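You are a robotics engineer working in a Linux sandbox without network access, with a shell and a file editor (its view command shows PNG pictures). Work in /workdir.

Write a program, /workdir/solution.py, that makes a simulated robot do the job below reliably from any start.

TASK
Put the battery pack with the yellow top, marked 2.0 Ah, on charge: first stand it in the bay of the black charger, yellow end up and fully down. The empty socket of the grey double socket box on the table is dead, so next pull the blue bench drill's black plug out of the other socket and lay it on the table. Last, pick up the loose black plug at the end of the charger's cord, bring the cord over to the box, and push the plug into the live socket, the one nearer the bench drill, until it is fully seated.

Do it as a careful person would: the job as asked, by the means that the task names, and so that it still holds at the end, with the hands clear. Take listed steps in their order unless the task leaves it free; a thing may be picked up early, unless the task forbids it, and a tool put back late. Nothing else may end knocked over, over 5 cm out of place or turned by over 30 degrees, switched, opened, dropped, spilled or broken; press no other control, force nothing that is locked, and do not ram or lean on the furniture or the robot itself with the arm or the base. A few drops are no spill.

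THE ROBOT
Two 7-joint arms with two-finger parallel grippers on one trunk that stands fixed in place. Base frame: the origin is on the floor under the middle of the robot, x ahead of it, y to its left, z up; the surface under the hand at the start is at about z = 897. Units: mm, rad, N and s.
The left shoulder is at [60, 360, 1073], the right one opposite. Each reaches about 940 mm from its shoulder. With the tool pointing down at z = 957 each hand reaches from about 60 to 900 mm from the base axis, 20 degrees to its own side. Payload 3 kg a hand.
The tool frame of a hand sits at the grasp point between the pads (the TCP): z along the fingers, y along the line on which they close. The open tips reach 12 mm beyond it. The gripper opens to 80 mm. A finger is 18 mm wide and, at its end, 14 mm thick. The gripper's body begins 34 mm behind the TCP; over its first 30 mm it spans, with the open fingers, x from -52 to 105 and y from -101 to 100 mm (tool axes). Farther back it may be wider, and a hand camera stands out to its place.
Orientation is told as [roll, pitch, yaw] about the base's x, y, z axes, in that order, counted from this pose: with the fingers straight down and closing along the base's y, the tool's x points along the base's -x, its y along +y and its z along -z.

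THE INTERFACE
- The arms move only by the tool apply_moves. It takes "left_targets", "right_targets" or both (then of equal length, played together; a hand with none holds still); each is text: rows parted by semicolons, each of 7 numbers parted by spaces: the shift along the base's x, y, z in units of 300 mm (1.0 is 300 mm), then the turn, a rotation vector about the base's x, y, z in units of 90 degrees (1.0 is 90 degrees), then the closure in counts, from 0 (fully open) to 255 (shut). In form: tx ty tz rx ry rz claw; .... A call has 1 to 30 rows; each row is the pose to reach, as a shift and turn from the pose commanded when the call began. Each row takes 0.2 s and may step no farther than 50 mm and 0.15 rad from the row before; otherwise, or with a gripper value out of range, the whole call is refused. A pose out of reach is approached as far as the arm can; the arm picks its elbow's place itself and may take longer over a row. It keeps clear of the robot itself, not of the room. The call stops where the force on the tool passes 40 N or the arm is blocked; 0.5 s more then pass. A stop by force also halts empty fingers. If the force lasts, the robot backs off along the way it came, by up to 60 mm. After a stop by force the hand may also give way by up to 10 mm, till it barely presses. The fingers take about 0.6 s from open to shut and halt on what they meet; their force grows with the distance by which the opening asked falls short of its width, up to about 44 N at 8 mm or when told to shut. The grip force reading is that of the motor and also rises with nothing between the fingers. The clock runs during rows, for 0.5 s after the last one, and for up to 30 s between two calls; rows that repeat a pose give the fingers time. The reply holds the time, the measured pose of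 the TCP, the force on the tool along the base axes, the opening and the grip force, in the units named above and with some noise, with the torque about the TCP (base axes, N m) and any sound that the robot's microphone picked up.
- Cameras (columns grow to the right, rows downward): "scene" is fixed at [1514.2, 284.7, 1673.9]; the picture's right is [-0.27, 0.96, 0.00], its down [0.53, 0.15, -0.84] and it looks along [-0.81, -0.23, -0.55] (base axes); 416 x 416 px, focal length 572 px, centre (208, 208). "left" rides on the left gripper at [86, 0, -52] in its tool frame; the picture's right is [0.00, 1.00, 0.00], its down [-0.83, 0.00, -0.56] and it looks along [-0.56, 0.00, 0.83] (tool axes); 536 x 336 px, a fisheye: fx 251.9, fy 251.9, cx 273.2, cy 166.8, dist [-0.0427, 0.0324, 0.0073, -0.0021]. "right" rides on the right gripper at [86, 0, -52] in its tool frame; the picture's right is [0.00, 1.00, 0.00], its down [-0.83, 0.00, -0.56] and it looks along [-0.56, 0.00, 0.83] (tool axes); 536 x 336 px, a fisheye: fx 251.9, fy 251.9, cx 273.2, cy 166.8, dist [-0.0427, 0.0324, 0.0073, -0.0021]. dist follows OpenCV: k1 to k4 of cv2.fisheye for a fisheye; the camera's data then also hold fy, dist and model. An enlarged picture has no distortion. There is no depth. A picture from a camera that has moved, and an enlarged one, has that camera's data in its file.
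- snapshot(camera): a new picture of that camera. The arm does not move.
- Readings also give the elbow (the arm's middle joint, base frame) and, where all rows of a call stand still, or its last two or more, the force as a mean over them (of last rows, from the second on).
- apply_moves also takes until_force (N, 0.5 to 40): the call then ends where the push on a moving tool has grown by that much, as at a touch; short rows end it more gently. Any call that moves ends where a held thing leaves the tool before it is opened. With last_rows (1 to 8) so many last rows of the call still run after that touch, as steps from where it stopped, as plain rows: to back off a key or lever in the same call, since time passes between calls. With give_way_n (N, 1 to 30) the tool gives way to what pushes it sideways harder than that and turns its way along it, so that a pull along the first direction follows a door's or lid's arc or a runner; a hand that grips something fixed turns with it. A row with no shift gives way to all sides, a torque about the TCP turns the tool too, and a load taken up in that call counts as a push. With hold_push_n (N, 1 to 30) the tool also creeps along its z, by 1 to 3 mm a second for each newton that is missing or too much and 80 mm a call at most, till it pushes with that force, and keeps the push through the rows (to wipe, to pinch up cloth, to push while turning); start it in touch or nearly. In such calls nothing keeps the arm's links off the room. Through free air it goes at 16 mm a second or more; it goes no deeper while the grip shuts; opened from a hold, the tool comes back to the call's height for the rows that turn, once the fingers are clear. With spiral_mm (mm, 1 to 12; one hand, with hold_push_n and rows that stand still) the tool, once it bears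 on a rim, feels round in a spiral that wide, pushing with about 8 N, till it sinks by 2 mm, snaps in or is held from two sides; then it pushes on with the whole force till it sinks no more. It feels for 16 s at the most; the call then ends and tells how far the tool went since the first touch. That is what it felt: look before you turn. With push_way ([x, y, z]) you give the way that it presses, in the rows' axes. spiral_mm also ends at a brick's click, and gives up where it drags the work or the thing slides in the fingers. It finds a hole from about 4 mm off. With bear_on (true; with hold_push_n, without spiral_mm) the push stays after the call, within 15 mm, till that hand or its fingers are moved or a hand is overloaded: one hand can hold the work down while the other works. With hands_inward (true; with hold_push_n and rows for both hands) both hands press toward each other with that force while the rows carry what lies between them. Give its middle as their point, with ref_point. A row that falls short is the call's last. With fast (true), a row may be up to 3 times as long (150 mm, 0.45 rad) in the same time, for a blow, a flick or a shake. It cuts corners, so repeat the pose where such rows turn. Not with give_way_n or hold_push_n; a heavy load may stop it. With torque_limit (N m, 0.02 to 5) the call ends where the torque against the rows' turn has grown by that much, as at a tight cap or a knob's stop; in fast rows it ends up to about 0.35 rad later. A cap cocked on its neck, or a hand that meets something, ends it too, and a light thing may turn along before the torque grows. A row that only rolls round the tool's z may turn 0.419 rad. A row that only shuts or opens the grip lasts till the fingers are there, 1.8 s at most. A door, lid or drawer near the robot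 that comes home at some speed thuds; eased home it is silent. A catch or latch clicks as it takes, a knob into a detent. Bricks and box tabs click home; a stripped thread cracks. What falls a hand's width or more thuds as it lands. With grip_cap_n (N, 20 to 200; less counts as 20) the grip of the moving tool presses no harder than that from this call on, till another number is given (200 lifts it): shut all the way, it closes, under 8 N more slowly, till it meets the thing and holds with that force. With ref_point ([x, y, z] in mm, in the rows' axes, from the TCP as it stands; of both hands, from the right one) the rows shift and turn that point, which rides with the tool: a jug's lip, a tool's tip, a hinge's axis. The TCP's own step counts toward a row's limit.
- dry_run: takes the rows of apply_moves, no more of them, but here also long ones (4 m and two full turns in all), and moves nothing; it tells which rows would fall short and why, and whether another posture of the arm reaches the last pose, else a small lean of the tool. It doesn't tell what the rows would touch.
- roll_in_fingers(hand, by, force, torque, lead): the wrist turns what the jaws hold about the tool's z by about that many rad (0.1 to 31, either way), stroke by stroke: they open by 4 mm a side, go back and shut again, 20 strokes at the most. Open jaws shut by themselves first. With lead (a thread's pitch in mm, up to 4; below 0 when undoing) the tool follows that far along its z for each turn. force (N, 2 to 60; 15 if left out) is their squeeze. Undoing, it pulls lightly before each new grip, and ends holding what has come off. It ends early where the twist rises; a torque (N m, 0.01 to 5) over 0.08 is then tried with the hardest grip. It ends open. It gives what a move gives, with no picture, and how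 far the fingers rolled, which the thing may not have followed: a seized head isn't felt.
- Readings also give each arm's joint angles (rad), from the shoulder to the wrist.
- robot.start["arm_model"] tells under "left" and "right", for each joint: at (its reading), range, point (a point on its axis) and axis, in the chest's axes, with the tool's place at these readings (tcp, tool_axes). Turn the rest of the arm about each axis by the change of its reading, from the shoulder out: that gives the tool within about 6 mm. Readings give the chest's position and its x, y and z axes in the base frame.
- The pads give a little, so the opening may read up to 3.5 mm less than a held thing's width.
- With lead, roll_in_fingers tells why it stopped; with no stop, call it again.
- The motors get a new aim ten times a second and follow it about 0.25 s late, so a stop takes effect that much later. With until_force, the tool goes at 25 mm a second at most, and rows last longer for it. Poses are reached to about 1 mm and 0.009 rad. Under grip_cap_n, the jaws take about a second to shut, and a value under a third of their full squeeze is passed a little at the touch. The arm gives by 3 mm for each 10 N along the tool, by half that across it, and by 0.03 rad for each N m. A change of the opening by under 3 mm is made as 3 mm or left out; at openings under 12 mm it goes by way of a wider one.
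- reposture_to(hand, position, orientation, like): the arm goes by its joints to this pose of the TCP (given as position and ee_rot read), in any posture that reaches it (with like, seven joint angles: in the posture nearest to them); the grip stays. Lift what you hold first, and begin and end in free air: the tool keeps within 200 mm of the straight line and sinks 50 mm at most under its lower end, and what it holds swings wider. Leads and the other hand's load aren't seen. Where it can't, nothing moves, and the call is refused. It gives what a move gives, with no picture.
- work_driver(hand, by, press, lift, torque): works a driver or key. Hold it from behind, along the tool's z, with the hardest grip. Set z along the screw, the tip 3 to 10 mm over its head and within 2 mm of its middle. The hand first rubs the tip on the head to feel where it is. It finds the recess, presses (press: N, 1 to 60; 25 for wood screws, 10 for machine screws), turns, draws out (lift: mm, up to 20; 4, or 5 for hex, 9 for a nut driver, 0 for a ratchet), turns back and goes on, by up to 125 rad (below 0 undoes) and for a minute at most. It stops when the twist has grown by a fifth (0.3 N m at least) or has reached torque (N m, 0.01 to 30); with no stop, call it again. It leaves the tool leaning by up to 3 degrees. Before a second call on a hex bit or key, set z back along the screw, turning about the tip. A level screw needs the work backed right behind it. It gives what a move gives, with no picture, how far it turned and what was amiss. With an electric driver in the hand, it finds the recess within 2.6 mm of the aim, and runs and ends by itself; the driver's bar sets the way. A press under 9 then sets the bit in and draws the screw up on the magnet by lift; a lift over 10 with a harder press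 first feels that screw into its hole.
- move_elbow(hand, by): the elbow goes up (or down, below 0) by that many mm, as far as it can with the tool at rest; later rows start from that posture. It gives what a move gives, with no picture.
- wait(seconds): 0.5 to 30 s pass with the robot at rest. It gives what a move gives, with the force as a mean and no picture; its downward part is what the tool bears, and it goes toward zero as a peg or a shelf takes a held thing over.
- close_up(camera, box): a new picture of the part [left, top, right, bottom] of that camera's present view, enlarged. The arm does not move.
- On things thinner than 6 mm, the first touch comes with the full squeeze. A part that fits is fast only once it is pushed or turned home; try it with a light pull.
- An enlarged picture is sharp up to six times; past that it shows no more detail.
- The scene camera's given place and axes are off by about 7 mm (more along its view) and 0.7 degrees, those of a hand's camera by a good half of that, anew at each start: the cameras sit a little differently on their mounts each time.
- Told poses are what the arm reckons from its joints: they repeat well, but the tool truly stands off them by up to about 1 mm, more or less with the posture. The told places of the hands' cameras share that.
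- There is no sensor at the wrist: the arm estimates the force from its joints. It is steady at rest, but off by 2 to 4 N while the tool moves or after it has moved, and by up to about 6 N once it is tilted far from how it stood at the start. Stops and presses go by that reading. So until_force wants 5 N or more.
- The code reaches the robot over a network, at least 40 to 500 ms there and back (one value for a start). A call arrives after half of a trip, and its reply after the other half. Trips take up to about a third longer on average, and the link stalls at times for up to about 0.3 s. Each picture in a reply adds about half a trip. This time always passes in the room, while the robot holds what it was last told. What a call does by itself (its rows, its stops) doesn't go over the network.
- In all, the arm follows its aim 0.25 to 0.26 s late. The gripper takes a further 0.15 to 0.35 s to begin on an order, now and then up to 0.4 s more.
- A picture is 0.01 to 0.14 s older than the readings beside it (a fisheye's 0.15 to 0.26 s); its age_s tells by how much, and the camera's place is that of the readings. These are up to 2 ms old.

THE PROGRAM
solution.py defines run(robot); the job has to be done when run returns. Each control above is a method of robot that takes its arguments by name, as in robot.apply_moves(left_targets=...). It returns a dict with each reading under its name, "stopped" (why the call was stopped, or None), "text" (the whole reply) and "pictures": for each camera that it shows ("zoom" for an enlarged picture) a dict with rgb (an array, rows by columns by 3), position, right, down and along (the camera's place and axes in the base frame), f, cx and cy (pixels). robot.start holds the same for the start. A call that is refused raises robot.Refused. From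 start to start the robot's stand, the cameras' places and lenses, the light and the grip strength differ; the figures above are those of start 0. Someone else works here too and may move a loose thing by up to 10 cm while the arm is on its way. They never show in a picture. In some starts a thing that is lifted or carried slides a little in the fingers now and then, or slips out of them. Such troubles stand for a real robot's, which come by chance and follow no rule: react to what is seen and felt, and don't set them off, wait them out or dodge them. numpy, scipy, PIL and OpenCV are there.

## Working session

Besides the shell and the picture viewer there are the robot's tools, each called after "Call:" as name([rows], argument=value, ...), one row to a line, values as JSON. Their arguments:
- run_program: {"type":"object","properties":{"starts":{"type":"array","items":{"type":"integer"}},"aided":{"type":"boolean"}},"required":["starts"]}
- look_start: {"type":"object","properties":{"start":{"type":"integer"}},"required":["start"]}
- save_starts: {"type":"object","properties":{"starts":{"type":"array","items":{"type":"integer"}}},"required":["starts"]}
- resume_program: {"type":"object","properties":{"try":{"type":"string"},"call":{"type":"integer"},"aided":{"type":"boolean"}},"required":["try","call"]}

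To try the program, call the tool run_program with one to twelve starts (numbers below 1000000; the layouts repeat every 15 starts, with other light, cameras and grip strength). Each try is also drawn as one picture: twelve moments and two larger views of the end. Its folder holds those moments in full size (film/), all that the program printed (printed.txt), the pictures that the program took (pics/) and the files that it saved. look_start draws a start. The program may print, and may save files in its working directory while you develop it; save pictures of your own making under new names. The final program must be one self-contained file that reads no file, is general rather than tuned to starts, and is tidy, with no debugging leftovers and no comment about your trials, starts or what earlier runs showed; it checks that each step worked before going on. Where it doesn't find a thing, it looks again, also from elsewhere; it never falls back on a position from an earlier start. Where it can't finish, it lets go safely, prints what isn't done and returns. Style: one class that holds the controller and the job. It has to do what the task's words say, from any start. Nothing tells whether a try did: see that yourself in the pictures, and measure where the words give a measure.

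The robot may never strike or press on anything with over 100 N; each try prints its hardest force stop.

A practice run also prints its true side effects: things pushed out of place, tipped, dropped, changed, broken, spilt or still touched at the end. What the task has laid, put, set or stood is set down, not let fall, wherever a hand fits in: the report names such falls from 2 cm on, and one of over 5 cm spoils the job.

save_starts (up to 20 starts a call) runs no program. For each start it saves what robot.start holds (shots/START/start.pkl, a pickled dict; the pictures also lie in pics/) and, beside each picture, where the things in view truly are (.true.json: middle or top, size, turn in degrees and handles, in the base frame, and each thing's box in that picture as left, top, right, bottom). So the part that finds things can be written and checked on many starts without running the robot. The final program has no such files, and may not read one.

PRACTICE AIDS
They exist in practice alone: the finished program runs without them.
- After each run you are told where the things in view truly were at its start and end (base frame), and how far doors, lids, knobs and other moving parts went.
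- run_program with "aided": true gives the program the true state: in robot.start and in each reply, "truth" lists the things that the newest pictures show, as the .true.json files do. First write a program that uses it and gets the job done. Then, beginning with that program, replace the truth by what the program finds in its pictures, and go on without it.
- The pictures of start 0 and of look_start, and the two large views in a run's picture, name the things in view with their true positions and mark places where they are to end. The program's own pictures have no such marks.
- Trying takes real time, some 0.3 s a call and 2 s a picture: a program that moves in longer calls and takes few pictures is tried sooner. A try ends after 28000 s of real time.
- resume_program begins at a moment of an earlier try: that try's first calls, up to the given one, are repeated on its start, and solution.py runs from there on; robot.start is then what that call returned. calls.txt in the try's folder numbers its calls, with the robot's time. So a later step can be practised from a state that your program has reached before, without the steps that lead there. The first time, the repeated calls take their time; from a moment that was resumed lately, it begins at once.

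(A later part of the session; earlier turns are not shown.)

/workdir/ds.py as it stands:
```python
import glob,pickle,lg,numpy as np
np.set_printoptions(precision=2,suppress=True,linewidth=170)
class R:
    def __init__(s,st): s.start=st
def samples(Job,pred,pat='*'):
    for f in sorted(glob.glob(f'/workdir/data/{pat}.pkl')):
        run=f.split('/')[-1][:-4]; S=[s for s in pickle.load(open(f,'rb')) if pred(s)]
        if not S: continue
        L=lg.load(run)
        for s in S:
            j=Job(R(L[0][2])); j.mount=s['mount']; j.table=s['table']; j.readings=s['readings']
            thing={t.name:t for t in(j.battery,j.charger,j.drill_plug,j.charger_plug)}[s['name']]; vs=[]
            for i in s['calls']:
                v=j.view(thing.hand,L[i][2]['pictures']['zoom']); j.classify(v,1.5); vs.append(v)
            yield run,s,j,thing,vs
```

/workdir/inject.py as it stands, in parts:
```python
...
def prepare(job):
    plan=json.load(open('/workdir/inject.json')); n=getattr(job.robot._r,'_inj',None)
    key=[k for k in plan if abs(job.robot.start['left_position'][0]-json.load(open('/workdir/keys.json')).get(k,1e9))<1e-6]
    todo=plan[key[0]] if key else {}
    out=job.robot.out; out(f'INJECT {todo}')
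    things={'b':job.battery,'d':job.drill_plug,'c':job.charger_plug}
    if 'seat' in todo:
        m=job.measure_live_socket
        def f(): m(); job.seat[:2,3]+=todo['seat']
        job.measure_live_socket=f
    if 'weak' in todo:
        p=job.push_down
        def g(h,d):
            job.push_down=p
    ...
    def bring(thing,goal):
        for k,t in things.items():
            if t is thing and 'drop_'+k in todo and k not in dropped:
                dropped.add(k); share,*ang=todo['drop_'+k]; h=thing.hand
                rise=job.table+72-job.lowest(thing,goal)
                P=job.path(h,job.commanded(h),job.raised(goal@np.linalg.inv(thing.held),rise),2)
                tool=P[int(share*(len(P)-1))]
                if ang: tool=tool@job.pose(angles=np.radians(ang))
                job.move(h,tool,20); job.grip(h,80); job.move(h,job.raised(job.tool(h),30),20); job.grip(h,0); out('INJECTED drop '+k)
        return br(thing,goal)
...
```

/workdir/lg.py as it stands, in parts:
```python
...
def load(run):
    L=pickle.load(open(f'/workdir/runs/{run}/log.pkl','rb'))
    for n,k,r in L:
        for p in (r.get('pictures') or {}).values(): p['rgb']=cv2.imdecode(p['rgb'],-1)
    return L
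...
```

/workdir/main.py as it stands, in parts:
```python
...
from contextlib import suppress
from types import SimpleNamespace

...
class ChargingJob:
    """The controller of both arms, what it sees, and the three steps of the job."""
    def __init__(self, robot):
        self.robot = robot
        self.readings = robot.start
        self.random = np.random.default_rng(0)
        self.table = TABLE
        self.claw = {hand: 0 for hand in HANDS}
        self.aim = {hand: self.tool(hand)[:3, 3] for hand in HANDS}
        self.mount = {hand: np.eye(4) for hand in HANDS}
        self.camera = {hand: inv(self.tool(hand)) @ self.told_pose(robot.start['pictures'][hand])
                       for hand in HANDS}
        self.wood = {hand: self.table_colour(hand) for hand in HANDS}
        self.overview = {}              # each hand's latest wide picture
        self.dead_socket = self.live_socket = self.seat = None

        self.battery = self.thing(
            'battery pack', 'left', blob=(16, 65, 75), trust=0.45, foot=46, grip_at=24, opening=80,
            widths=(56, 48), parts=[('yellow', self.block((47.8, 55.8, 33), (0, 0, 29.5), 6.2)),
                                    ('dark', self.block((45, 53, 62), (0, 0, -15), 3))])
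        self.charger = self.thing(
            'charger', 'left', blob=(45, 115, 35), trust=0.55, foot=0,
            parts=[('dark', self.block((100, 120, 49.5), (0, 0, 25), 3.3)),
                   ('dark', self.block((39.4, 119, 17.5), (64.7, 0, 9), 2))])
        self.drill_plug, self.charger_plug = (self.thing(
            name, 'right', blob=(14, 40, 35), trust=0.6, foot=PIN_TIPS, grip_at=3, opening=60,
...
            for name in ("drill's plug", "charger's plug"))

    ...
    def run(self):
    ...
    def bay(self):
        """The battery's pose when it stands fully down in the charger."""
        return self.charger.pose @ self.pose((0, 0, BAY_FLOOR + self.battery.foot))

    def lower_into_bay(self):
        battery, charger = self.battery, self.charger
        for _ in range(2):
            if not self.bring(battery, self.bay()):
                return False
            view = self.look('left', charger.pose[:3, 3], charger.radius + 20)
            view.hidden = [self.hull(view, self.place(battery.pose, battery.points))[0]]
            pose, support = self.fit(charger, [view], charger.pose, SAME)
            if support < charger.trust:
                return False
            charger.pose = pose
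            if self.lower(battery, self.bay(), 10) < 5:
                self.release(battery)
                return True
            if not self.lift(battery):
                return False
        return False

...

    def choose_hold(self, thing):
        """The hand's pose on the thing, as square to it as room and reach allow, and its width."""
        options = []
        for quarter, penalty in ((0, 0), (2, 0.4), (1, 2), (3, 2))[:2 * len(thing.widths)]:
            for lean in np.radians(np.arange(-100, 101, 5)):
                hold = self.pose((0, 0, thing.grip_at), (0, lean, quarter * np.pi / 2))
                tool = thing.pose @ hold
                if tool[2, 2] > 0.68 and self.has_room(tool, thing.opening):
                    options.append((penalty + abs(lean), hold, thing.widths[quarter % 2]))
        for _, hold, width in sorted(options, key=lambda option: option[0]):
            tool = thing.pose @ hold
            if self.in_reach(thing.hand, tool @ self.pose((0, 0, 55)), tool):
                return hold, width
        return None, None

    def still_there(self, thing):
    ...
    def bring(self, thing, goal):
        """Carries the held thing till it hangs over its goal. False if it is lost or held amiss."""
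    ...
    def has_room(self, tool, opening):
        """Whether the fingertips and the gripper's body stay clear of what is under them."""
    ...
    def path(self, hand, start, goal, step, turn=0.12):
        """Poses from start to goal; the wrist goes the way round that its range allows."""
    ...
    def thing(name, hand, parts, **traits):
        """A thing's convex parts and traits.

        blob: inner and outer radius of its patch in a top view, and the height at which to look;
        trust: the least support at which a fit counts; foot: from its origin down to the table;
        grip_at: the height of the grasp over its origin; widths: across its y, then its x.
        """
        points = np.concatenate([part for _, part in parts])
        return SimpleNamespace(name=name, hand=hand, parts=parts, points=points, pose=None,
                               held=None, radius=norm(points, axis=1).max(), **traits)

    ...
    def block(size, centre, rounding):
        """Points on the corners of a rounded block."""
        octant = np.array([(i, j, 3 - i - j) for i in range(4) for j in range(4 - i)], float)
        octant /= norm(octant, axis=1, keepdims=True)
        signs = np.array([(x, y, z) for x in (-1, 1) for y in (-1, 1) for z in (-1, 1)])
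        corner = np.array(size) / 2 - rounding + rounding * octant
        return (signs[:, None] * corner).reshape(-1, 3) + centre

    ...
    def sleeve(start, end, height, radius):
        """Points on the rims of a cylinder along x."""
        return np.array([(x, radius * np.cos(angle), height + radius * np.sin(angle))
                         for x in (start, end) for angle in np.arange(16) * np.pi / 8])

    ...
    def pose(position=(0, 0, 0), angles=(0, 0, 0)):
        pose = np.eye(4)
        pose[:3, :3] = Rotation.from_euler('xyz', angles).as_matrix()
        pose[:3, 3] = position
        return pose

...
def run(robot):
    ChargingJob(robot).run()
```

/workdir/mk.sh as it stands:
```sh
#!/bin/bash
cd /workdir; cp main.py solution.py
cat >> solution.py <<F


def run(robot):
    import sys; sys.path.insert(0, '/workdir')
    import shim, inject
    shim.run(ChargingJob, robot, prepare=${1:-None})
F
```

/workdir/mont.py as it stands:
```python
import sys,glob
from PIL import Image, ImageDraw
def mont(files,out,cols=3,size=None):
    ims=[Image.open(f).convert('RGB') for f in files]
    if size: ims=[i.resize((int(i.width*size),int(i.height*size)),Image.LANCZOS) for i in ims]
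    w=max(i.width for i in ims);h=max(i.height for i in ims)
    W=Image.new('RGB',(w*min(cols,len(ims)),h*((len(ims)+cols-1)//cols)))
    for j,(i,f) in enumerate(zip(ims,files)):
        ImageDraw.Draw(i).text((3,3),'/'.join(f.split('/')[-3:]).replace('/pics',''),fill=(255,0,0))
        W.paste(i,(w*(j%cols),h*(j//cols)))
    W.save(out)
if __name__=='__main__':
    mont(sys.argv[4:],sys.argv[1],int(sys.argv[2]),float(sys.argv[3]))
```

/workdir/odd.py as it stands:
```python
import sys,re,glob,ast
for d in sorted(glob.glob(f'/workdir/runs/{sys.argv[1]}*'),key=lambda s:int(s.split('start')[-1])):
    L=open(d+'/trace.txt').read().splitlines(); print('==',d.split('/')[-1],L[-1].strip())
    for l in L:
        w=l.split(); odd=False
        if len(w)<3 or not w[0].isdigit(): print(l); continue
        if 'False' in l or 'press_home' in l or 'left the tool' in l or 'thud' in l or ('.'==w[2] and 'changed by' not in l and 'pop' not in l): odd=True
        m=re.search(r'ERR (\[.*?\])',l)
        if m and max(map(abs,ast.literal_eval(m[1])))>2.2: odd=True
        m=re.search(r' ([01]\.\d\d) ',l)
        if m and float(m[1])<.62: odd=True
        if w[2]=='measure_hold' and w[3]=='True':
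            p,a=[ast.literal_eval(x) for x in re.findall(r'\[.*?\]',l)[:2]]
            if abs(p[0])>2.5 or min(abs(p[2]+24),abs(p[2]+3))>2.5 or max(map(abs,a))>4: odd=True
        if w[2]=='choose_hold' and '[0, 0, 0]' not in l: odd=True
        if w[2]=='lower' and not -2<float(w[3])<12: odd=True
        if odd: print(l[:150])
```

Call:
run_program(starts=[18,19,20,21,22,23], aided=true)

```text
start 18: the program ran to its end; ended at 384 s after 241 calls; force stops 0; side effects: none; picture: runs/016_start18/film.png
truly, at the start (base frame, mm): battery pack middle [510.0, 270.0, 943.0], turned 90.0 degrees; charger bay top [680.0, 170.0, 918.0], turned 90.0 degrees; drill plug middle [800.0, -140.0, 955.0], turned -90.0 degrees; charger plug middle [533.0, -69.0, 919.0], turned 91.0 degrees; socket middle [800.0, -140.0, 940.0], turned 90.0 degrees; battery charger middle [697.0, 170.0, 922.0], turned 90.0 degrees; charger cord middle [536.0, 12.0, 905.0]; drill cord middle [770.0, -244.0, 966.0]; wooden mallet middle [690.0, -430.0, 927.0], turned -180.0 degrees
truly, at the end (base frame, mm): battery pack middle [682.0, 170.0, 963.0], turned 90.0 degrees; charger bay top [680.0, 170.0, 918.0], turned 90.0 degrees; drill plug middle [694.0, -214.0, 918.0], turned -106.0 degrees; charger plug middle [800.0, -139.0, 955.0], turned -90.0 degrees; socket middle [800.0, -140.0, 940.0], turned 90.0 degrees; wooden mallet middle [690.0, -430.0, 927.0], turned -180.0 degrees; drill cord middle [709.0, -262.0, 971.0]; safety goggles middle [550.0, 650.0, 934.0], turned 90.0 degrees; battery charger middle [697.0, 170.0, 922.0], turned 90.0 degrees
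Done: the battery pack is on charge.

start 19: the program ran to its end; ended at 392 s after 256 calls; force stops 0; side effects: none; picture: runs/016_start19/film.png
truly, at the start (base frame, mm): battery pack middle [460.0, 270.0, 943.0], turned 90.0 degrees; charger bay top [630.0, 170.0, 918.0], turned 90.0 degrees; drill plug middle [750.0, -140.0, 955.0], turned -90.0 degrees; charger plug middle [483.0, -69.0, 919.0], turned 91.0 degrees; socket middle [750.0, -140.0, 940.0], turned 90.0 degrees; battery charger middle [647.0, 170.0, 922.0], turned 90.0 degrees; drill cord middle [720.0, -244.0, 966.0]; wooden mallet middle [640.0, -430.0, 927.0], turned -180.0 degrees; wood oil beaker middle [900.0, 290.0, 967.0], turned 99.0 degrees; brush pot middle [890.0, 430.0, 952.0], turned 114.0 degrees; safety goggles middle [500.0, 650.0, 934.0], turned 90.0 degrees; charger cord middle [486.0, 12.0, 905.0]
truly, at the end (base frame, mm): battery pack middle [632.0, 170.0, 963.0], turned 90.0 degrees; charger bay top [630.0, 170.0, 918.0], turned 90.0 degrees; drill plug middle [648.0, -197.0, 918.0], turned -85.0 degrees; charger plug middle [750.0, -140.0, 954.0], turned -90.0 degrees; socket middle [750.0, -140.0, 940.0], turned 90.0 degrees; wooden mallet middle [640.0, -430.0, 927.0], turned -180.0 degrees; drill cord middle [671.0, -285.0, 969.0]; battery charger middle [647.0, 170.0, 922.0], turned 90.0 degrees; safety goggles middle [500.0, 650.0, 934.0], turned 90.0 degrees
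Done: the battery pack is on charge.

start 20: the program ran to its end; ended at 485 s after 341 calls; force stops 0; side effects: none; picture: runs/016_start20/film.png
truly, at the start (base frame, mm): battery pack middle [460.0, 320.0, 943.0], turned 90.0 degrees; charger bay top [630.0, 220.0, 918.0], turned 90.0 degrees; drill plug middle [750.0, -90.0, 955.0], turned -90.0 degrees; charger plug middle [483.0, -19.0, 919.0], turned 91.0 degrees; socket middle [750.0, -90.0, 940.0], turned 90.0 degrees; drill cord middle [720.0, -194.0, 966.0]; battery charger middle [647.0, 220.0, 922.0], turned 90.0 degrees; wooden mallet middle [640.0, -380.0, 927.0], turned -180.0 degrees; charger cord middle [486.0, 62.0, 905.0]
truly, at the end (base frame, mm): battery pack middle [632.0, 221.0, 963.0], turned 90.0 degrees; charger bay top [630.0, 220.0, 918.0], turned 90.0 degrees; drill plug middle [659.0, -143.0, 917.0], turned -77.0 degrees; charger plug middle [750.0, -89.0, 955.0], turned -90.0 degrees; socket middle [750.0, -90.0, 940.0], turned 90.0 degrees; wooden mallet middle [640.0, -380.0, 927.0], turned -180.0 degrees; drill cord middle [685.0, -245.0, 967.0]; battery charger middle [647.0, 220.0, 922.0], turned 90.0 degrees; charger cord middle [528.0, 55.0, 916.0]; safety goggles middle [500.0, 700.0, 934.0], turned 90.0 degrees
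Done: the battery pack is on charge.

start 21: the program ran to its end; ended at 263 s after 151 calls; force stops 0; side effects: battery was dropped, not set down; picture: runs/016_start21/film.png
truly, at the start (base frame, mm): battery pack middle [510.0, 270.0, 943.0], turned 90.0 degrees; charger bay top [680.0, 170.0, 918.0], turned 90.0 degrees; drill plug middle [800.0, -140.0, 955.0], turned -90.0 degrees; charger plug middle [533.0, -69.0, 919.0], turned 91.0 degrees; socket middle [800.0, -140.0, 940.0], turned 90.0 degrees; drill cord middle [770.0, -245.0, 966.0]; wooden mallet middle [690.0, -430.0, 927.0], turned 180.0 degrees; battery charger middle [697.0, 170.0, 922.0], turned 90.0 degrees; charger cord middle [536.0, 12.0, 905.0]
truly, at the end (base frame, mm): battery pack middle [551.0, 260.0, 921.0], turned 86.0 degrees; charger bay top [680.0, 170.0, 918.0], turned 90.0 degrees; drill plug middle [800.0, -140.0, 955.0], turned -90.0 degrees; charger plug middle [533.0, -69.0, 919.0], turned 91.0 degrees; socket middle [800.0, -140.0, 940.0], turned 90.0 degrees; wooden mallet middle [690.0, -430.0, 927.0], turned 180.0 degrees; drill cord middle [770.0, -245.0, 966.0]; safety goggles middle [550.0, 650.0, 934.0], turned 90.0 degrees; battery charger middle [697.0, 170.0, 922.0], turned 90.0 degrees
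Stopped: there is no place to set the battery pack down. Not done: stand the battery pack in the charger; pull the drill's plug and lay it on the table; push the charger's plug into the live socket.

start 22: the program ran to its end; ended at 176 s after 130 calls; force stops 0; side effects: none; picture: runs/016_start22/film.png
truly, at the start (base frame, mm): battery pack middle [460.0, 270.0, 943.0], turned 90.0 degrees; charger bay top [630.0, 170.0, 918.0], turned 90.0 degrees; drill plug middle [750.0, -140.0, 955.0], turned -90.0 degrees; charger plug middle [483.0, -69.0, 919.0], turned 91.0 degrees; socket middle [750.0, -140.0, 940.0], turned 90.0 degrees; drill cord middle [720.0, -244.0, 966.0]; wooden mallet middle [640.0, -430.0, 927.0], turned -180.0 degrees; battery charger middle [647.0, 170.0, 922.0], turned 90.0 degrees; charger cord middle [486.0, 12.0, 905.0]; wood oil beaker middle [900.0, 290.0, 967.0], turned 99.0 degrees; brush pot middle [890.0, 430.0, 952.0], turned 114.0 degrees
truly, at the end (base frame, mm): battery pack middle [633.0, 171.0, 963.0], turned 91.0 degrees; charger bay top [630.0, 170.0, 918.0], turned 90.0 degrees; drill plug middle [750.0, -140.0, 955.0], turned -90.0 degrees; charger plug middle [483.0, -69.0, 919.0], turned 91.0 degrees; socket middle [750.0, -140.0, 940.0], turned 90.0 degrees; wooden mallet middle [640.0, -430.0, 927.0], turned -180.0 degrees; drill cord middle [720.0, -244.0, 966.0]; battery charger middle [647.0, 170.0, 922.0], turned 90.0 degrees; safety goggles middle [500.0, 650.0, 934.0], turned 90.0 degrees
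Stopped: there is no place to set the battery pack down. Not done: stand the battery pack in the charger; pull the drill's plug and lay it on the table; push the charger's plug into the live socket.

start 23: the program ran to its end; ended at 291 s after 225 calls; force stops 0; side effects: none; picture: runs/016_start23/film.png
truly, at the start (base frame, mm): battery pack middle [460.0, 320.0, 943.0], turned 90.0 degrees; charger bay top [630.0, 220.0, 918.0], turned 90.0 degrees; drill plug middle [750.0, -90.0, 955.0], turned -90.0 degrees; charger plug middle [483.0, -19.0, 919.0], turned 91.0 degrees; socket middle [750.0, -90.0, 940.0], turned 90.0 degrees; drill cord middle [720.0, -194.0, 966.0]; battery charger middle [647.0, 220.0, 922.0], turned 90.0 degrees; wooden mallet middle [640.0, -380.0, 927.0], turned -180.0 degrees; charger cord middle [486.0, 62.0, 905.0]
truly, at the end (base frame, mm): battery pack middle [486.0, 242.0, 930.0], turned -34.0 degrees; charger bay top [630.0, 220.0, 918.0], turned 90.0 degrees; drill plug middle [750.0, -90.0, 955.0], turned -90.0 degrees; charger plug middle [484.0, -19.0, 919.0], turned 91.0 degrees; socket middle [750.0, -90.0, 940.0], turned 90.0 degrees; wooden mallet middle [640.0, -380.0, 927.0], turned -180.0 degrees; battery charger middle [647.0, 220.0, 922.0], turned 90.0 degrees; drill cord middle [720.0, -194.0, 966.0]; charger cord middle [486.0, 62.0, 905.0]; safety goggles middle [500.0, 700.0, 934.0], turned 90.0 degrees
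Stopped: the battery pack did not go down into the bay. Not done: stand the battery pack in the charger; pull the drill's plug and lay it on the table; push the charger's plug into the live socket.
```

```bash
cd /workdir; for s in 21 22 23; do echo == $s; sed -n '/INJECTED/,$p' runs/016_start$s/trace.txt | cut -c1-150; done
```

```text
== 21
 108  182.8 INJECTED drop b
 112  191.4 release None
 112  191.4 measure_hold False 0.83 
 112  191.4 lower_into_bay False
 112  191.4 set_down None
 124  206.6 inspect charger 0.81 [679.6, 170.8, 897.6] [0, 0, 0] ERR [-0.0, 0.8, 0.1] tilt 0 yaw 90.0
 136  224.1 inspect battery pack 0.76 [549.6, 260.4, 920.8] [56, 88, 52] ERR [-1.4, 0.4, -0.2] tilt 89 yaw 86.0
 137  224.1 choose_hold [0.0, 0.0, 24.0] [0, -85, 0] w56
 140  235.5 still_there True 0.73 ERR [-1.4, 0.2, 0.1] tilt 89 yaw 86.0
 142  239.9 still_there True 0.59 ERR [-1.3, 0.3, -0.1] tilt 89 yaw 86.0
 145  246.3 measure_hold True 0.74 [-22.1, 0.2, -2.3] [0, 85, 0] ERR [0.1, 0.7, 0.5] tilt 89 yaw 86.0
 145  246.3 pick True
 145  246.3 can_place False
 145  246.3 lower_into_bay False
 145  246.3 can_place False
 145  246.3 can_place False
 145  246.3 can_place False
 145  246.3 can_place False
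 145  246.3 can_place False
 145  246.3 can_place False
 145  246.3 can_place False
 145  246.3 can_place False
 145  246.3 can_place False
 145  246.3 can_place False
 146  246.3    . left [573.4, 258.5, 921.7] op 56.0 the force on the tool changed by as much as w | None
 148  255.7 release None
 151  263.0 end
== 22
  74   95.9 INJECTED drop b
  78  101.3 release None
  78  101.3 measure_hold False 0.89 
  78  101.3 lower_into_bay False
  78  101.3 set_down None
  90  112.5 inspect charger 0.65 [630.2, 170.3, 897.5] [0, 0, 0] ERR [0.5, 0.2, 0.0] tilt 0 yaw 90.0
 102  125.4 inspect battery pack 0.59 [655.3, 168.6, 971.0] [2, 88, -34] ERR [-1.7, 0.6, -0.0] tilt 89 yaw 54.0
 106  125.4 choose_hold [0.0, 0.0, 24.0] [0, -60, 0] w56
 109  134.7 still_there True 0.62 ERR [-1.6, 0.8, -1.9] tilt 89 yaw 54.0
 111  138.4 still_there True 0.56 ERR [-0.9, 0.9, -1.4] tilt 89 yaw 54.0
 114  143.1 measure_hold True 0.69 [-20.9, -0.1, -12.1] [0, 62, 0] ERR [-1.9, 1.3, -1.6] tilt 89 yaw 54.0
 114  143.1 pick True
 117  148.4 measure_hold True 0.66 [-20.7, -0.1, -11.6] [0, 62, 0] ERR [1.1, -0.1, -1.7] tilt 1 yaw 91.0
 120  153.8 lower 9.8
 122  157.0 measure_hold True 0.59 [-21.0, -0.4, -11.8] [0, 62, 0] ERR [1.3, -0.1, -1.6] tilt 2 yaw 91.0
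 123  157.0 can_place False
 123  157.0 lower_into_bay False
 123  157.0 can_place False
 123  157.0 can_place False
 123  157.0 can_place False
 123  157.0 can_place False
 123  157.0 can_place False
 123  157.0 can_place False
 123  157.0 can_place False
 123  157.0 can_place False
 123  157.0 can_place False
 123  157.0 can_place False
 126  163.5 release None
 129  168.7    reposture left [-0.255, -0.548, 0.197, 2.272, 0.105, 1.41, -0.099]
 130  176.1 end
== 23
  73  101.3 INJECTED drop b
  77  108.5 release None
  77  108.5 measure_hold False 0.84 
  77  108.5 lower_into_bay False
  77  108.5 set_down None
  89  120.6 inspect charger 0.77 [629.4, 219.5, 897.5] [0, 0, 0] ERR [-0.3, -0.6, -0.0] tilt 0 yaw 90.0
 101  135.0 inspect battery pack 0.73 [485.8, 241.4, 929.6] [94, 5, 12] ERR [-0.2, -0.6, -0.4] tilt 94 yaw -34.0
 101  135.0 choose_hold False
 101  135.0 pick False
 113  149.8 inspect charger 0.77 [629.4, 219.4, 897.5] [0, 0, 0] ERR [-0.2, -0.7, -0.1] tilt 0 yaw 90.0
 125  164.1 inspect battery pack 0.74 [486.0, 241.5, 929.9] [94, 6, 12] ERR [0.0, -0.5, -0.1] tilt 94 yaw -34.0
 125  164.1 choose_hold False
 125  164.1 pick False
 137  178.8 inspect charger 0.77 [629.3, 219.4, 897.6] [0, 0, 0] ERR [-0.3, -0.6, -0.0] tilt 0 yaw 90.0
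 149  193.2 inspect battery pack 0.75 [486.1, 241.5, 929.8] [94, 6, 12] ERR [0.1, -0.5, -0.2] tilt 94 yaw -34.0
 149  193.2 choose_hold False
 149  193.2 pick False
 152  197.9    reposture left [0.377, -0.065, -0.131, 1.874, -0.009, 1.332, 0.007]
 162  209.8 inspect charger 0.77 [629.4, 219.4, 897.5] [0, 0, 0] ERR [-0.1, -0.7, -0.1] tilt 0 yaw 90.0
 174  224.1 inspect battery pack 0.74 [485.9, 241.4, 929.9] [94, 6, 12] ERR [-0.1, -0.6, -0.1] tilt 94 yaw -34.0
 174  224.1 choose_hold False
 174  224.1 pick False
 186  239.0 inspect charger 0.77 [629.3, 219.4, 897.8] [0, 0, 0] ERR [-0.3, -0.5, 0.3] tilt 0 yaw 90.0
 198  253.2 inspect battery pack 0.73 [485.9, 241.5, 929.8] [95, 6, 12] ERR [-0.1, -0.5, -0.2] tilt 94 yaw -34.0
 198  253.2 choose_hold False
 198  253.2 pick False
 210  267.9 inspect charger 0.77 [629.4, 219.4, 897.7] [0, 0, 0] ERR [-0.2, -0.6, 0.2] tilt 0 yaw 90.0
 222  282.3 inspect battery pack 0.74 [485.9, 241.6, 929.7] [94, 6, 12] ERR [-0.1, -0.4, -0.3] tilt 94 yaw -34.0
 222  282.3 choose_hold False
 222  282.3 pick False
 224  286.4    reposture left [-0.257, -0.55, 0.201, 2.272, 0.105, 1.408, -0.099]
 225  290.4 end
```

```bash
cd /workdir; for s in 18 19 20; do echo == $s; python odd.py 016_start$s | cut -c1-140; done; cat > /tmp/d.py <<'E'
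import sys; sys.path.insert(0,'/workdir')
from ds import *; from main import *
L=lg.load('016_start23'); j=ChargingJob(R(L[0][2])); j.table=897.5
j.charger.pose=j.pose((629.4,219.5,897.5)); j.dead_socket=j.pose((750,30,951))
P=j.pose((485.8,241.4,929.6),np.radians([94,5,12]))
for q in range(4):
    print(q,[(int(l),j.has_room(t,80)) for l in range(-100,101,10) for t in [P@j.pose((0,0,24),(0,np.radians(l),q*np.pi/2))] if t[2,2]>.68])
E
python /tmp/d.py; ls runs/016_start22/film; python mont.py view/a.png 2 1.3 runs/016_start22/film/*15[0-9]* runs/016_start23/film/*$(ls runs/016_start23/film | tail -1)
```

```text
== 18
== 016_start18 241  383.4 end
 128  195.9 measure_hold True 0.86 [1.6, 0.2, -15.9] [0, -6, 0] ERR [1.4, 0.5, -2.2] tilt 8 yaw -90.0
 130  195.9    . right [765.0, -161.4, 1008.4] op 24.4 the held thing left the tool; the commanded p | None
 137  211.8 measure_hold False 0.86 
 163  248.4 measure_hold True 0.69 [2.1, 0.1, -3.6] [0, 2, 0] ERR [-3.6, -0.2, 1.5] tilt 12 yaw -93.0
 209  331.0 lower 18.3
 216  341.4 lower 18.6
 217  341.4    . right [799.9, -139.6, 972.9] op 35.7 it sank and bears again, or is held from two  | None
 218  346.9    . right [800.1, -139.7, 966.8] op 35.7  | snap
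== 19
== 016_start19 256  392.1 end
  77  118.3 measure_hold False 0.86 
  77  118.3 lower_into_bay False
 237  359.6    . right [750.6, -139.3, 989.3] op 0.0  | snap
 240  369.7 press_home None
== 20
== 016_start20 341  484.5 end
  78  106.0 measure_hold False 0.90 
  78  106.0 lower_into_bay False
 103  133.6 inspect battery pack 0.45 [654.5, 215.1, 936.7] [-22, -59, 15] ERR [192.5, -56.9, 12.7] tilt 92 yaw 90.0
 103  133.6 choose_hold False
 103  133.6 pick False
 127  161.7 inspect battery pack 0.41 [652.5, 215.0, 940.8] [-22, -57, 15] ERR [190.5, -57.0, 16.8] tilt 92 yaw 90.0
 139  176.0 choose_hold [0.0, 0.0, 24.0] [0, 70, 0] w56
 147  195.5 measure_hold True 0.97 [22.8, 0.1, -7.4] [0, -71, 0] ERR [-0.3, 0.7, 1.5] tilt 92 yaw 90.0
 148  195.5 can_place False
 148  195.5 lower_into_bay False
 152  200.6 measure_hold True 1.00 [23.5, -0.1, -7.2] [0, -71, 0] ERR [1.9, 0.5, 0.0] tilt 2 yaw 90.0
 289  400.6 pick False
 320  452.6    . right [750.1, -89.7, 965.8] op 35.6  | snap
0 []
1 [(50, np.False_), (60, np.False_), (70, np.False_), (80, np.False_), (90, np.False_), (100, np.False_)]
2 []
3 [(-100, np.False_), (-90, np.False_), (-80, np.False_), (-70, np.False_), (-60, np.False_), (-50, np.False_)]
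00_0s.png
01_12s.png
02_32s.png
03_46s.png
04_58s.png
05_79s.png
06_91s.png
07_109s.png
08_122s.png
09_138s.png
10_165s.png
11_176s.pngTraceback (most recent call last):
  File "/workdir/mont.py", line 13, in <module>
    mont(sys.argv[4:],sys.argv[1],int(sys.argv[2]),float(sys.argv[3]))
    ~~~~^^^^^^^^^^^^^^^^^^^^^^^^^^^^^^^^^^^^^^^^^^^^^^^^^^^^^^^^^^^^^^
  File "/workdir/mont.py", line 4, in mont
    ims=[Image.open(f).convert('RGB') for f in files]
         ~~~~~~~~~~^^^
    fp = builtins.open(filename, "rb")
FileNotFoundError: [Errno 2] No such file or directory: 'runs/016_start22/film/*15[0-9]*'
```

```bash
cd /workdir; python - <<'E'
s=open('main.py').read()
def rep(a,b):
    global s
    assert s.count(a)==1,(a,s.count(a))
    s=s.replace(a,b)
a=s.index("    def choose_hold("); b=s.index("        for _, hold, width in sorted(options")
s=s[:a]+'''    def choose_hold(self, thing):
        """The hand's pose on the thing, and the width that it grips; None if there is none.

        The hold is as square as room and reach allow, and lets the thing be stood upright.
        """
        upright = self.pose((0, 0, self.table + thing.foot))
        options = []
        for quarter, lean, back in product(thing.widths, np.radians(range(-80, 81, 5)), (0, 8)):
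            hold = self.pose((0, 0, thing.grip_at), (0, lean, quarter * np.pi / 2))
            hold = hold @ self.pose((0, 0, back))
            tool, width = thing.pose @ hold, thing.widths[quarter]
            if tool[2, 2] > 0.68 and self.has_room(tool, thing.opening):
                cost = abs(lean) + (0, 2, 0.4, 2)[quarter] + back / 20
                options.append((cost + 3 * (not self.has_room(upright @ hold, width)), hold, width))
'''+s[b:]
rep("from types import","from itertools import product\nfrom types import")
rep("""trust=0.45, foot=46, grip_at=24, opening=80,
            widths=(56, 48), parts=[('yellow', self.block((47.8, 55.8, 33), (0, 0, 29.5), 6.2)),
                                    ('dark', self.block((45, 53, 62), (0, 0, -15), 3))])""","""trust=0.52, foot=46, grip_at=24, opening=80,
            widths={0: 56, 1: 48, 2: 56, 3: 48},
            parts=[('yellow', self.block((47.8, 55.8, 33), (0, 0, 29.5), 6.2)),
                   ('dark', self.block((45, 53, 62), (0, 0, -15), 3))])""")
rep("""            widths=(36,), parts=[('dark', self.block((39.7, 35.6, 25.7), (0, 0, 0), 6.3)),
                                 ('dark', self.sleeve(-36, -15, 1, 5.6))])""","""            widths={0: 36, 2: 36},
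            parts=[('dark', self.block((39.7, 35.6, 25.7), (0, 0, 0), 6.3)),
                   ('dark', self.sleeve(-36, -15, 1, 5.6))])""")
rep("grip_at: the height of the grasp over its origin; widths: across its y, then its x.","grip_at: the height of the grasp over its origin; opening: of the fingers as they approach;\n        widths: what they grip, by the quarter turns of the hand about the thing's z.")
rep("            if not self.bring(battery, self.bay()):","            if battery.held[2, 2] < 0.85 or not self.bring(battery, self.bay()):")
open('main.py','w').write(s)
s=open('inject.py').read()
s=s.replace("""            if t is thing and 'drop_'+k in todo and k not in dropped:
                dropped.add(k); share,*ang=todo['drop_'+k]; h=thing.hand
""","""            if t is thing and todo.get('drop_'+k) and (k!='b' or goal[2,3]>job.table+55):
                share,*ang=todo['drop_'+k].pop(0); h=thing.hand
""").replace("    things={","    type(job).run.__globals__['TRIES']=todo.get('tries',7)\n    things={")
open('inject.py','w').write(s)
E
cat > inject.json <<'E'
{"18":{"tries":14,"drop_c":[[0.6],[0.8],[0.7],[0.9],[0.95],[0.85]]},
 "19":{"tries":14,"drop_d":[[0.1],[0.2],[0.4],[0.3]],"drop_c":[[0.83],[0.75],[0.92]]},
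 "20":{"tries":14,"drop_c":[[0.88],[0.78],[0.97],[0.7],[1.0]]},
 "21":{"drop_c":[[0.85]],"drop_b":[[0.1,0,50,0]]},
 "22":{"drop_c":[[0.97]],"drop_b":[[0.93]]},
 "23":{"drop_c":[[0.5,60,0,0]],"drop_b":[[0.1,40,0,0]]}}
E
./mk.sh inject.prepare
```

```text
(no output)
```

Call:
run_program(starts=[18,19,20,21,22,23], aided=true)

```text
start 18: the program ran to its end; ended at 848 s after 538 calls; force stops 0; side effects: none; picture: runs/017_start18/film.png
truly, at the start (base frame, mm): battery pack middle [510.0, 270.0, 943.0], turned 90.0 degrees; charger bay top [680.0, 170.0, 918.0], turned 90.0 degrees; drill plug middle [800.0, -140.0, 955.0], turned -90.0 degrees; charger plug middle [533.0, -69.0, 919.0], turned 91.0 degrees; socket middle [800.0, -140.0, 940.0], turned 90.0 degrees; battery charger middle [697.0, 170.0, 922.0], turned 90.0 degrees; charger cord middle [536.0, 12.0, 905.0]; drill cord middle [770.0, -244.0, 966.0]; wooden mallet middle [690.0, -430.0, 927.0], turned -180.0 degrees
truly, at the end (base frame, mm): battery pack middle [681.0, 169.0, 963.0], turned 90.0 degrees; charger bay top [680.0, 170.0, 918.0], turned 90.0 degrees; drill plug middle [699.0, -208.0, 918.0], turned -82.0 degrees; charger plug middle [769.0, -127.0, 973.0], turned -22.0 degrees; socket middle [800.0, -140.0, 940.0], turned 90.0 degrees; wooden mallet middle [690.0, -430.0, 927.0], turned -180.0 degrees; drill cord middle [723.0, -295.0, 968.0]; safety goggles middle [550.0, 650.0, 934.0], turned 90.0 degrees; battery charger middle [697.0, 170.0, 922.0], turned 90.0 degrees
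Stopped: the charger's plug was not found. Not done: push the charger's plug into the live socket.

start 19: the program ran to its end; ended at 697 s after 441 calls; force stops 0; side effects: none; picture: runs/017_start19/film.png
truly, at the start (base frame, mm): battery pack middle [460.0, 270.0, 943.0], turned 90.0 degrees; charger bay top [630.0, 170.0, 918.0], turned 90.0 degrees; drill plug middle [750.0, -140.0, 955.0], turned -90.0 degrees; charger plug middle [483.0, -69.0, 919.0], turned 91.0 degrees; socket middle [750.0, -140.0, 940.0], turned 90.0 degrees; battery charger middle [647.0, 170.0, 922.0], turned 90.0 degrees; drill cord middle [720.0, -244.0, 966.0]; wooden mallet middle [640.0, -430.0, 927.0], turned -180.0 degrees; wood oil beaker middle [900.0, 290.0, 967.0], turned 99.0 degrees; brush pot middle [890.0, 430.0, 952.0], turned 114.0 degrees; safety goggles middle [500.0, 650.0, 934.0], turned 90.0 degrees; charger cord middle [486.0, 12.0, 905.0]
truly, at the end (base frame, mm): battery pack middle [631.0, 170.0, 963.0], turned 91.0 degrees; charger bay top [630.0, 170.0, 918.0], turned 90.0 degrees; drill plug middle [661.0, -198.0, 918.0], turned -90.0 degrees; charger plug middle [750.0, -140.0, 955.0], turned -90.0 degrees; socket middle [750.0, -140.0, 940.0], turned 90.0 degrees; wooden mallet middle [640.0, -430.0, 927.0], turned -180.0 degrees; drill cord middle [674.0, -279.0, 968.0]; battery charger middle [647.0, 170.0, 922.0], turned 90.0 degrees; safety goggles middle [500.0, 650.0, 934.0], turned 90.0 degrees
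Done: the battery pack is on charge.

start 20: the program ran to its end; ended at 627 s after 416 calls; force stops 0; side effects: none; picture: runs/017_start20/film.png
truly, at the start (base frame, mm): battery pack middle [460.0, 320.0, 943.0], turned 90.0 degrees; charger bay top [630.0, 220.0, 918.0], turned 90.0 degrees; drill plug middle [750.0, -90.0, 955.0], turned -90.0 degrees; charger plug middle [483.0, -19.0, 919.0], turned 91.0 degrees; socket middle [750.0, -90.0, 940.0], turned 90.0 degrees; drill cord middle [720.0, -194.0, 966.0]; battery charger middle [647.0, 220.0, 922.0], turned 90.0 degrees; wooden mallet middle [640.0, -380.0, 927.0], turned -180.0 degrees; charger cord middle [486.0, 62.0, 905.0]
truly, at the end (base frame, mm): battery pack middle [631.0, 220.0, 963.0], turned 90.0 degrees; charger bay top [630.0, 220.0, 918.0], turned 90.0 degrees; drill plug middle [668.0, -141.0, 919.0], turned -81.0 degrees; charger plug middle [750.0, -90.0, 955.0], turned -90.0 degrees; socket middle [750.0, -90.0, 940.0], turned 90.0 degrees; wooden mallet middle [640.0, -380.0, 927.0], turned -180.0 degrees; drill cord middle [683.0, -238.0, 967.0]; battery charger middle [647.0, 220.0, 922.0], turned 90.0 degrees; charger cord middle [529.0, 52.0, 916.0]; safety goggles middle [500.0, 700.0, 934.0], turned 90.0 degrees
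Done: the battery pack is on charge.

start 21: the program ran to its end; ended at 435 s after 260 calls; force stops 0; side effects: none; picture: runs/017_start21/film.png
truly, at the start (base frame, mm): battery pack middle [510.0, 270.0, 943.0], turned 90.0 degrees; charger bay top [680.0, 170.0, 918.0], turned 90.0 degrees; drill plug middle [800.0, -140.0, 955.0], turned -90.0 degrees; charger plug middle [533.0, -69.0, 919.0], turned 91.0 degrees; socket middle [800.0, -140.0, 940.0], turned 90.0 degrees; drill cord middle [770.0, -245.0, 966.0]; wooden mallet middle [690.0, -430.0, 927.0], turned 180.0 degrees; battery charger middle [697.0, 170.0, 922.0], turned 90.0 degrees; charger cord middle [536.0, 12.0, 905.0]
truly, at the end (base frame, mm): battery pack middle [599.0, 276.0, 921.0], turned 86.0 degrees; charger bay top [680.0, 170.0, 918.0], turned 90.0 degrees; drill plug middle [800.0, -140.0, 955.0], turned -90.0 degrees; charger plug middle [533.0, -69.0, 919.0], turned 91.0 degrees; socket middle [800.0, -140.0, 940.0], turned 90.0 degrees; wooden mallet middle [690.0, -430.0, 927.0], turned 180.0 degrees; drill cord middle [770.0, -245.0, 966.0]; safety goggles middle [550.0, 650.0, 934.0], turned 90.0 degrees; battery charger middle [697.0, 170.0, 922.0], turned 90.0 degrees
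Stopped: the battery pack did not go down into the bay. Not done: stand the battery pack in the charger; pull the drill's plug and lay it on the table; push the charger's plug into the live socket.

start 22: the program ran to its end; ended at 375 s after 271 calls; force stops 0; side effects: none; picture: runs/017_start22/film.png
truly, at the start (base frame, mm): battery pack middle [460.0, 270.0, 943.0], turned 90.0 degrees; charger bay top [630.0, 170.0, 918.0], turned 90.0 degrees; drill plug middle [750.0, -140.0, 955.0], turned -90.0 degrees; charger plug middle [483.0, -69.0, 919.0], turned 91.0 degrees; socket middle [750.0, -140.0, 940.0], turned 90.0 degrees; drill cord middle [720.0, -244.0, 966.0]; wooden mallet middle [640.0, -430.0, 927.0], turned -180.0 degrees; battery charger middle [647.0, 170.0, 922.0], turned 90.0 degrees; charger cord middle [486.0, 12.0, 905.0]; wood oil beaker middle [900.0, 290.0, 967.0], turned 99.0 degrees; brush pot middle [890.0, 430.0, 952.0], turned 114.0 degrees
truly, at the end (base frame, mm): battery pack middle [632.0, 170.0, 963.0], turned 91.0 degrees; charger bay top [630.0, 170.0, 918.0], turned 90.0 degrees; drill plug middle [649.0, -200.0, 918.0], turned -81.0 degrees; charger plug middle [750.0, -140.0, 955.0], turned -90.0 degrees; socket middle [750.0, -140.0, 940.0], turned 90.0 degrees; wooden mallet middle [640.0, -430.0, 927.0], turned -180.0 degrees; drill cord middle [672.0, -289.0, 968.0]; battery charger middle [647.0, 170.0, 922.0], turned 90.0 degrees; safety goggles middle [500.0, 650.0, 934.0], turned 90.0 degrees
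Done: the battery pack is on charge.

start 23: the program ran to its end; ended at 491 s after 593 calls; force stops 0; side effects: none; picture: runs/017_start23/film.png
truly, at the start (base frame, mm): battery pack middle [460.0, 320.0, 943.0], turned 90.0 degrees; charger bay top [630.0, 220.0, 918.0], turned 90.0 degrees; drill plug middle [750.0, -90.0, 955.0], turned -90.0 degrees; charger plug middle [483.0, -19.0, 919.0], turned 91.0 degrees; socket middle [750.0, -90.0, 940.0], turned 90.0 degrees; drill cord middle [720.0, -194.0, 966.0]; battery charger middle [647.0, 220.0, 922.0], turned 90.0 degrees; wooden mallet middle [640.0, -380.0, 927.0], turned -180.0 degrees; charger cord middle [486.0, 62.0, 905.0]
truly, at the end (base frame, mm): battery pack middle [573.0, 390.0, 925.0], turned 99.0 degrees; charger bay top [630.0, 220.0, 918.0], turned 90.0 degrees; drill plug middle [750.0, -90.0, 955.0], turned -90.0 degrees; charger plug middle [483.0, -19.0, 919.0], turned 91.0 degrees; socket middle [750.0, -90.0, 940.0], turned 90.0 degrees; wooden mallet middle [640.0, -380.0, 927.0], turned -180.0 degrees; battery charger middle [647.0, 220.0, 922.0], turned 90.0 degrees; drill cord middle [720.0, -194.0, 966.0]; charger cord middle [486.0, 62.0, 905.0]; safety goggles middle [500.0, 700.0, 934.0], turned 90.0 degrees
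Stopped: the battery pack did not go down into the bay. Not done: stand the battery pack in the charger; pull the drill's plug and lay it on the table; push the charger's plug into the live socket.
```

```bash
cd /workdir; F='INJECTED|inspect|choose|lower |  \. |False'; for s in 18 19 20; do echo == $s; sed -n '/INJECTED/,$p' runs/017_start$s/trace.txt | grep -E "inspect|choose_hold False|still_there False|lower " | cut -c1-130 | uniq | head -22; done;  for s in 21 23; do echo == $s; sed -n '/INJECTED/,$p' runs/017_start$s/trace.txt | grep -E "$F" | grep -v "inspect charger 0" | cut -c1-130 | uniq -f2 | head -16; done
```

```text
== 18
 195  306.9 inspect charger's plug 0.99 [653.3, -62.2, 927.3] [1, -15, 144] ERR [0.1, 0.0, -0.8] tilt 15 yaw 54.0
 234  373.4 inspect charger's plug 0.38 [759.5, 20.6, 906.3] [-78, -90, -97] ERR [-19.0, 146.7, -66.7] tilt 14 yaw -22.0
 243  387.3 inspect charger's plug 0.29 [534.0, 165.1, 905.5] [106, -26, -110] ERR [-226.0, 290.1, -65.1] tilt 14 yaw -22.0
 252  402.2 inspect charger's plug 0.32 [622.7, 19.1, 1035.7] [-17, -45, -154] ERR [-153.3, 145.7, 56.3] tilt 14 yaw -22.0
 263  419.9 inspect charger's plug 0.41 [639.5, 129.7, 913.4] [-72, -2, -93] ERR [-138.5, 257.0, -62.5] tilt 14 yaw -22.0
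 273  435.0 inspect charger's plug 0.38 [756.5, 19.4, 908.3] [-96, -82, -79] ERR [-22.0, 145.6, -64.6] tilt 14 yaw -22.0
 282  449.4 inspect charger's plug 0.30 [628.4, 92.4, 979.1] [-32, 78, -117] ERR [-141.4, 228.8, 4.4] tilt 14 yaw -22.0
 293  467.1 inspect charger's plug 0.38 [638.4, 128.1, 913.7] [179, -74, 177] ERR [-121.5, 254.5, -56.6] tilt 14 yaw -22.0
 303  482.3 inspect charger's plug 0.28 [752.6, 11.5, 924.0] [-88, -48, -82] ERR [-25.8, 136.8, -49.3] tilt 14 yaw -22.0
 312  496.6 inspect charger's plug 0.30 [621.7, 19.6, 1033.9] [-15, -54, -157] ERR [-155.1, 145.9, 55.5] tilt 14 yaw -22.0
 325  517.0 inspect charger's plug 0.44 [646.6, 157.7, 964.2] [0, -77, 168] ERR [-131.5, 286.6, -11.0] tilt 14 yaw -22.0
 336  532.3 inspect charger's plug 0.37 [758.5, 19.7, 906.9] [-156, 82, 26] ERR [-1.0, 146.9, -64.9] tilt 14 yaw -22.0
 345  546.5 inspect charger's plug 0.24 [606.1, 4.1, 1047.2] [-21, 0, -74] ERR [-166.2, 130.2, 65.3] tilt 14 yaw -22.0
 356  564.9 inspect charger's plug 0.40 [638.5, 128.2, 913.9] [180, -71, 175] ERR [-121.6, 254.3, -56.0] tilt 14 yaw -22.0
 368  580.3 inspect charger's plug 0.45 [745.3, 127.3, 910.8] [151, 13, -85] ERR [-18.9, 252.8, -54.2] tilt 14 yaw -22.0
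 377  594.9 inspect charger's plug 0.46 [543.5, -21.5, 898.3] [98, -20, -76] ERR [-216.5, 108.2, -73.4] tilt 14 yaw -22.0
 391  612.4 inspect charger's plug 0.32 [760.9, 19.0, 896.5] [-173, 57, 7] ERR [-0.1, 145.9, -71.4] tilt 14 yaw -22.0
 400  626.4 inspect charger's plug 0.30 [533.0, 162.0, 908.2] [100, -16, -105] ERR [-226.9, 287.0, -63.2] tilt 14 yaw -22.0
 409  641.1 inspect charger's plug 0.31 [635.3, 18.5, 1024.6] [-21, -49, -146] ERR [-141.2, 144.6, 45.8] tilt 14 yaw -22.0
 420  658.9 inspect charger's plug 0.38 [637.5, 128.0, 915.2] [-177, -69, 172] ERR [-122.6, 254.2, -54.4] tilt 14 yaw -22.0
 431  674.1 inspect charger's plug 0.30 [748.1, 6.2, 932.0] [-87, -56, -80] ERR [-30.2, 131.2, -41.3] tilt 14 yaw -22.0
 440  688.3 inspect charger's plug 0.33 [620.5, 68.6, 1029.7] [9, -21, -97] ERR [-147.3, 192.1, 47.9] tilt 14 yaw -22.0
== 19
 149  216.1 inspect drill's plug 0.98 [748.2, -149.9, 982.0] [0, -8, -4] ERR [0.5, 0.1, -0.4] tilt 8 yaw -94.0
 182  263.5 inspect drill's plug 0.98 [738.9, -149.0, 982.0] [1, -9, -3] ERR [0.4, 0.0, -0.3] tilt 9 yaw -92.0
 214  313.1 inspect drill's plug 0.97 [714.0, -154.3, 981.9] [-2, -9, -3] ERR [0.5, -0.6, -0.5] tilt 9 yaw -92.0
 245  360.0 inspect drill's plug 0.97 [705.2, -159.7, 973.6] [-1, 1, -3] ERR [0.1, 0.2, 0.1] tilt 0 yaw -94.0
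 260  387.9 lower -1.4
 276  409.2 inspect drill's plug 0.97 [642.2, -202.6, 926.1] [1, 21, -6] ERR [0.9, 0.0, -0.8] tilt 19 yaw -97.0
 289  428.4 inspect charger's plug 0.98 [479.8, -84.6, 927.2] [-1, -18, 130] ERR [0.1, -0.3, -0.9] tilt 16 yaw 39.0
 320  481.4 inspect charger's plug 0.25 [702.1, 3.8, 910.7] [-167, -26, -90] ERR [140.9, 56.9, 5.1] tilt 45 yaw 93.0
 330  495.8 inspect charger's plug 0.29 [771.4, -138.2, 949.4] [79, -46, -167] ERR [213.3, -98.6, 34.1] tilt 45 yaw 93.0
 341  511.7 inspect charger's plug 0.94 [552.3, -49.7, 919.5] [-1, 46, -177] ERR [0.2, -0.3, -1.1] tilt 45 yaw 93.0
 373  570.7 inspect charger's plug 0.92 [619.8, -65.4, 919.6] [-1, 46, 139] ERR [0.1, -0.7, -1.0] tilt 45 yaw 49.0
 405  628.6 inspect charger's plug 0.93 [618.8, -45.9, 919.9] [-1, 47, 133] ERR [0.6, -0.8, -0.6] tilt 45 yaw 45.0
 421  665.0 lower 6.0
 439  690.4 inspect charger's plug 0.95 [750.3, -139.7, 963.4] [2, 0, 0] ERR [0.2, 0.6, -1.1] tilt 0 yaw -90.0
== 20
 192  266.6 inspect charger's plug 0.90 [579.1, 36.3, 919.2] [2, 46, 178] ERR [-0.0, -0.4, -1.4] tilt 45 yaw 88.0
 218  312.6 inspect charger's plug 0.95 [581.9, 45.2, 926.9] [2, -12, 174] ERR [-0.1, 0.1, -1.4] tilt 12 yaw 84.0
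 249  365.1 inspect charger's plug 0.91 [581.6, 38.7, 918.8] [2, 46, 178] ERR [0.4, 0.2, -1.8] tilt 45 yaw 88.0
 287  426.2 inspect charger's plug 0.86 [633.2, -17.5, 927.3] [-2, -10, 126] ERR [0.6, 0.0, -1.1] tilt 9 yaw 35.0
 318  476.0 inspect charger's plug 0.80 [648.5, -8.4, 919.3] [1, 48, 111] ERR [-0.2, -0.0, -1.1] tilt 45 yaw 21.0
 340  509.8 lower -0.9
 356  533.1 inspect charger's plug 0.95 [576.0, 27.7, 927.3] [-2, -9, 106] ERR [0.9, 0.2, -1.0] tilt 9 yaw 15.0
 380  568.7 inspect charger's plug 0.94 [566.8, 21.0, 927.7] [-1, -7, 114] ERR [0.4, 0.1, -0.7] tilt 6 yaw 24.0
 395  596.6 lower 10.6
 414  620.2 inspect charger's plug 0.96 [750.4, -89.6, 962.6] [1, 0, 0] ERR [0.4, 0.5, -1.9] tilt 0 yaw -90.0
== 21
 150  259.9 INJECTED drop b
 154  267.9 measure_hold False 0.93 
 154  267.9 lower_into_bay False
 178  300.8 inspect battery pack 0.77 [597.1, 276.2, 920.1] [53, 89, 49] ERR [-1.9, 0.2, -0.9] tilt 89 yaw 86.0
 178  300.8 choose_hold False
 178  300.8 pick False
 202  337.6 inspect battery pack 0.77 [597.1, 276.2, 920.2] [46, 89, 42] ERR [-1.9, 0.2, -0.8] tilt 89 yaw 86.0
 202  337.6 choose_hold False
 202  337.6 pick False
 227  375.6 inspect battery pack 0.76 [597.1, 276.3, 920.5] [30, 89, 26] ERR [-1.9, 0.3, -0.5] tilt 89 yaw 86.0
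 228  375.6 choose_hold [-7.9, 0.0, 25.4] [0, -80, 0] w56
 232  387.3    . left [628.1, 274.3, 960.3] op 80.0 the force on the tool changed by as much as w | None
 233  392.8 pick False
 258  428.0 inspect battery pack 0.76 [597.1, 276.2, 920.5] [60, 89, 56] ERR [-1.9, 0.2, -0.5] tilt 89 yaw 86.0
 258  428.0 choose_hold False
 258  428.0 pick False
== 23
 102  138.7 INJECTED drop b
 106  146.3 measure_hold False 0.91 
 106  146.3 lower_into_bay False
 131  174.6 inspect battery pack 0.46 [634.0, 214.1, 945.7] [-178, -4, -91] ERR [149.0, -273.9, 20.7] tilt 89 yaw 89.0
 142  189.2 inspect battery pack 0.75 [484.6, 487.4, 923.4] [-89, 0, -2] ERR [-0.4, -0.6, -1.6] tilt 89 yaw 89.0
 143  189.2 choose_hold [0.0, 0.0, 24.0] [0, -45, 90] w48
 151  209.5 lower_into_bay False
 152  209.5 choose_resting_pose [463.4, 327.2, 943.3] [0, 0, 0]
 154  209.5    . left [470.3, 383.2, 1027.5] op 29.6 the held thing left the tool; the commanded p | None
 156  217.2 measure_hold False 0.75 
 181  247.8 inspect battery pack 0.96 [548.3, 379.2, 919.4] [179, 89, -175] ERR [-0.7, -0.8, -1.6] tilt 89 yaw 95.0
 182  247.8 choose_hold [0.0, 0.0, 24.0] [0, -45, 0] w56
 190  269.3 lower_into_bay False
 191  269.3 choose_resting_pose [445.6, 318.1, 943.3] [0, 0, 0]
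 196  276.2    . left [447.3, 317.9, 967.2] op 55.8 the force on the tool changed by as much as w | None
 196  282.2 lower -1.2
```

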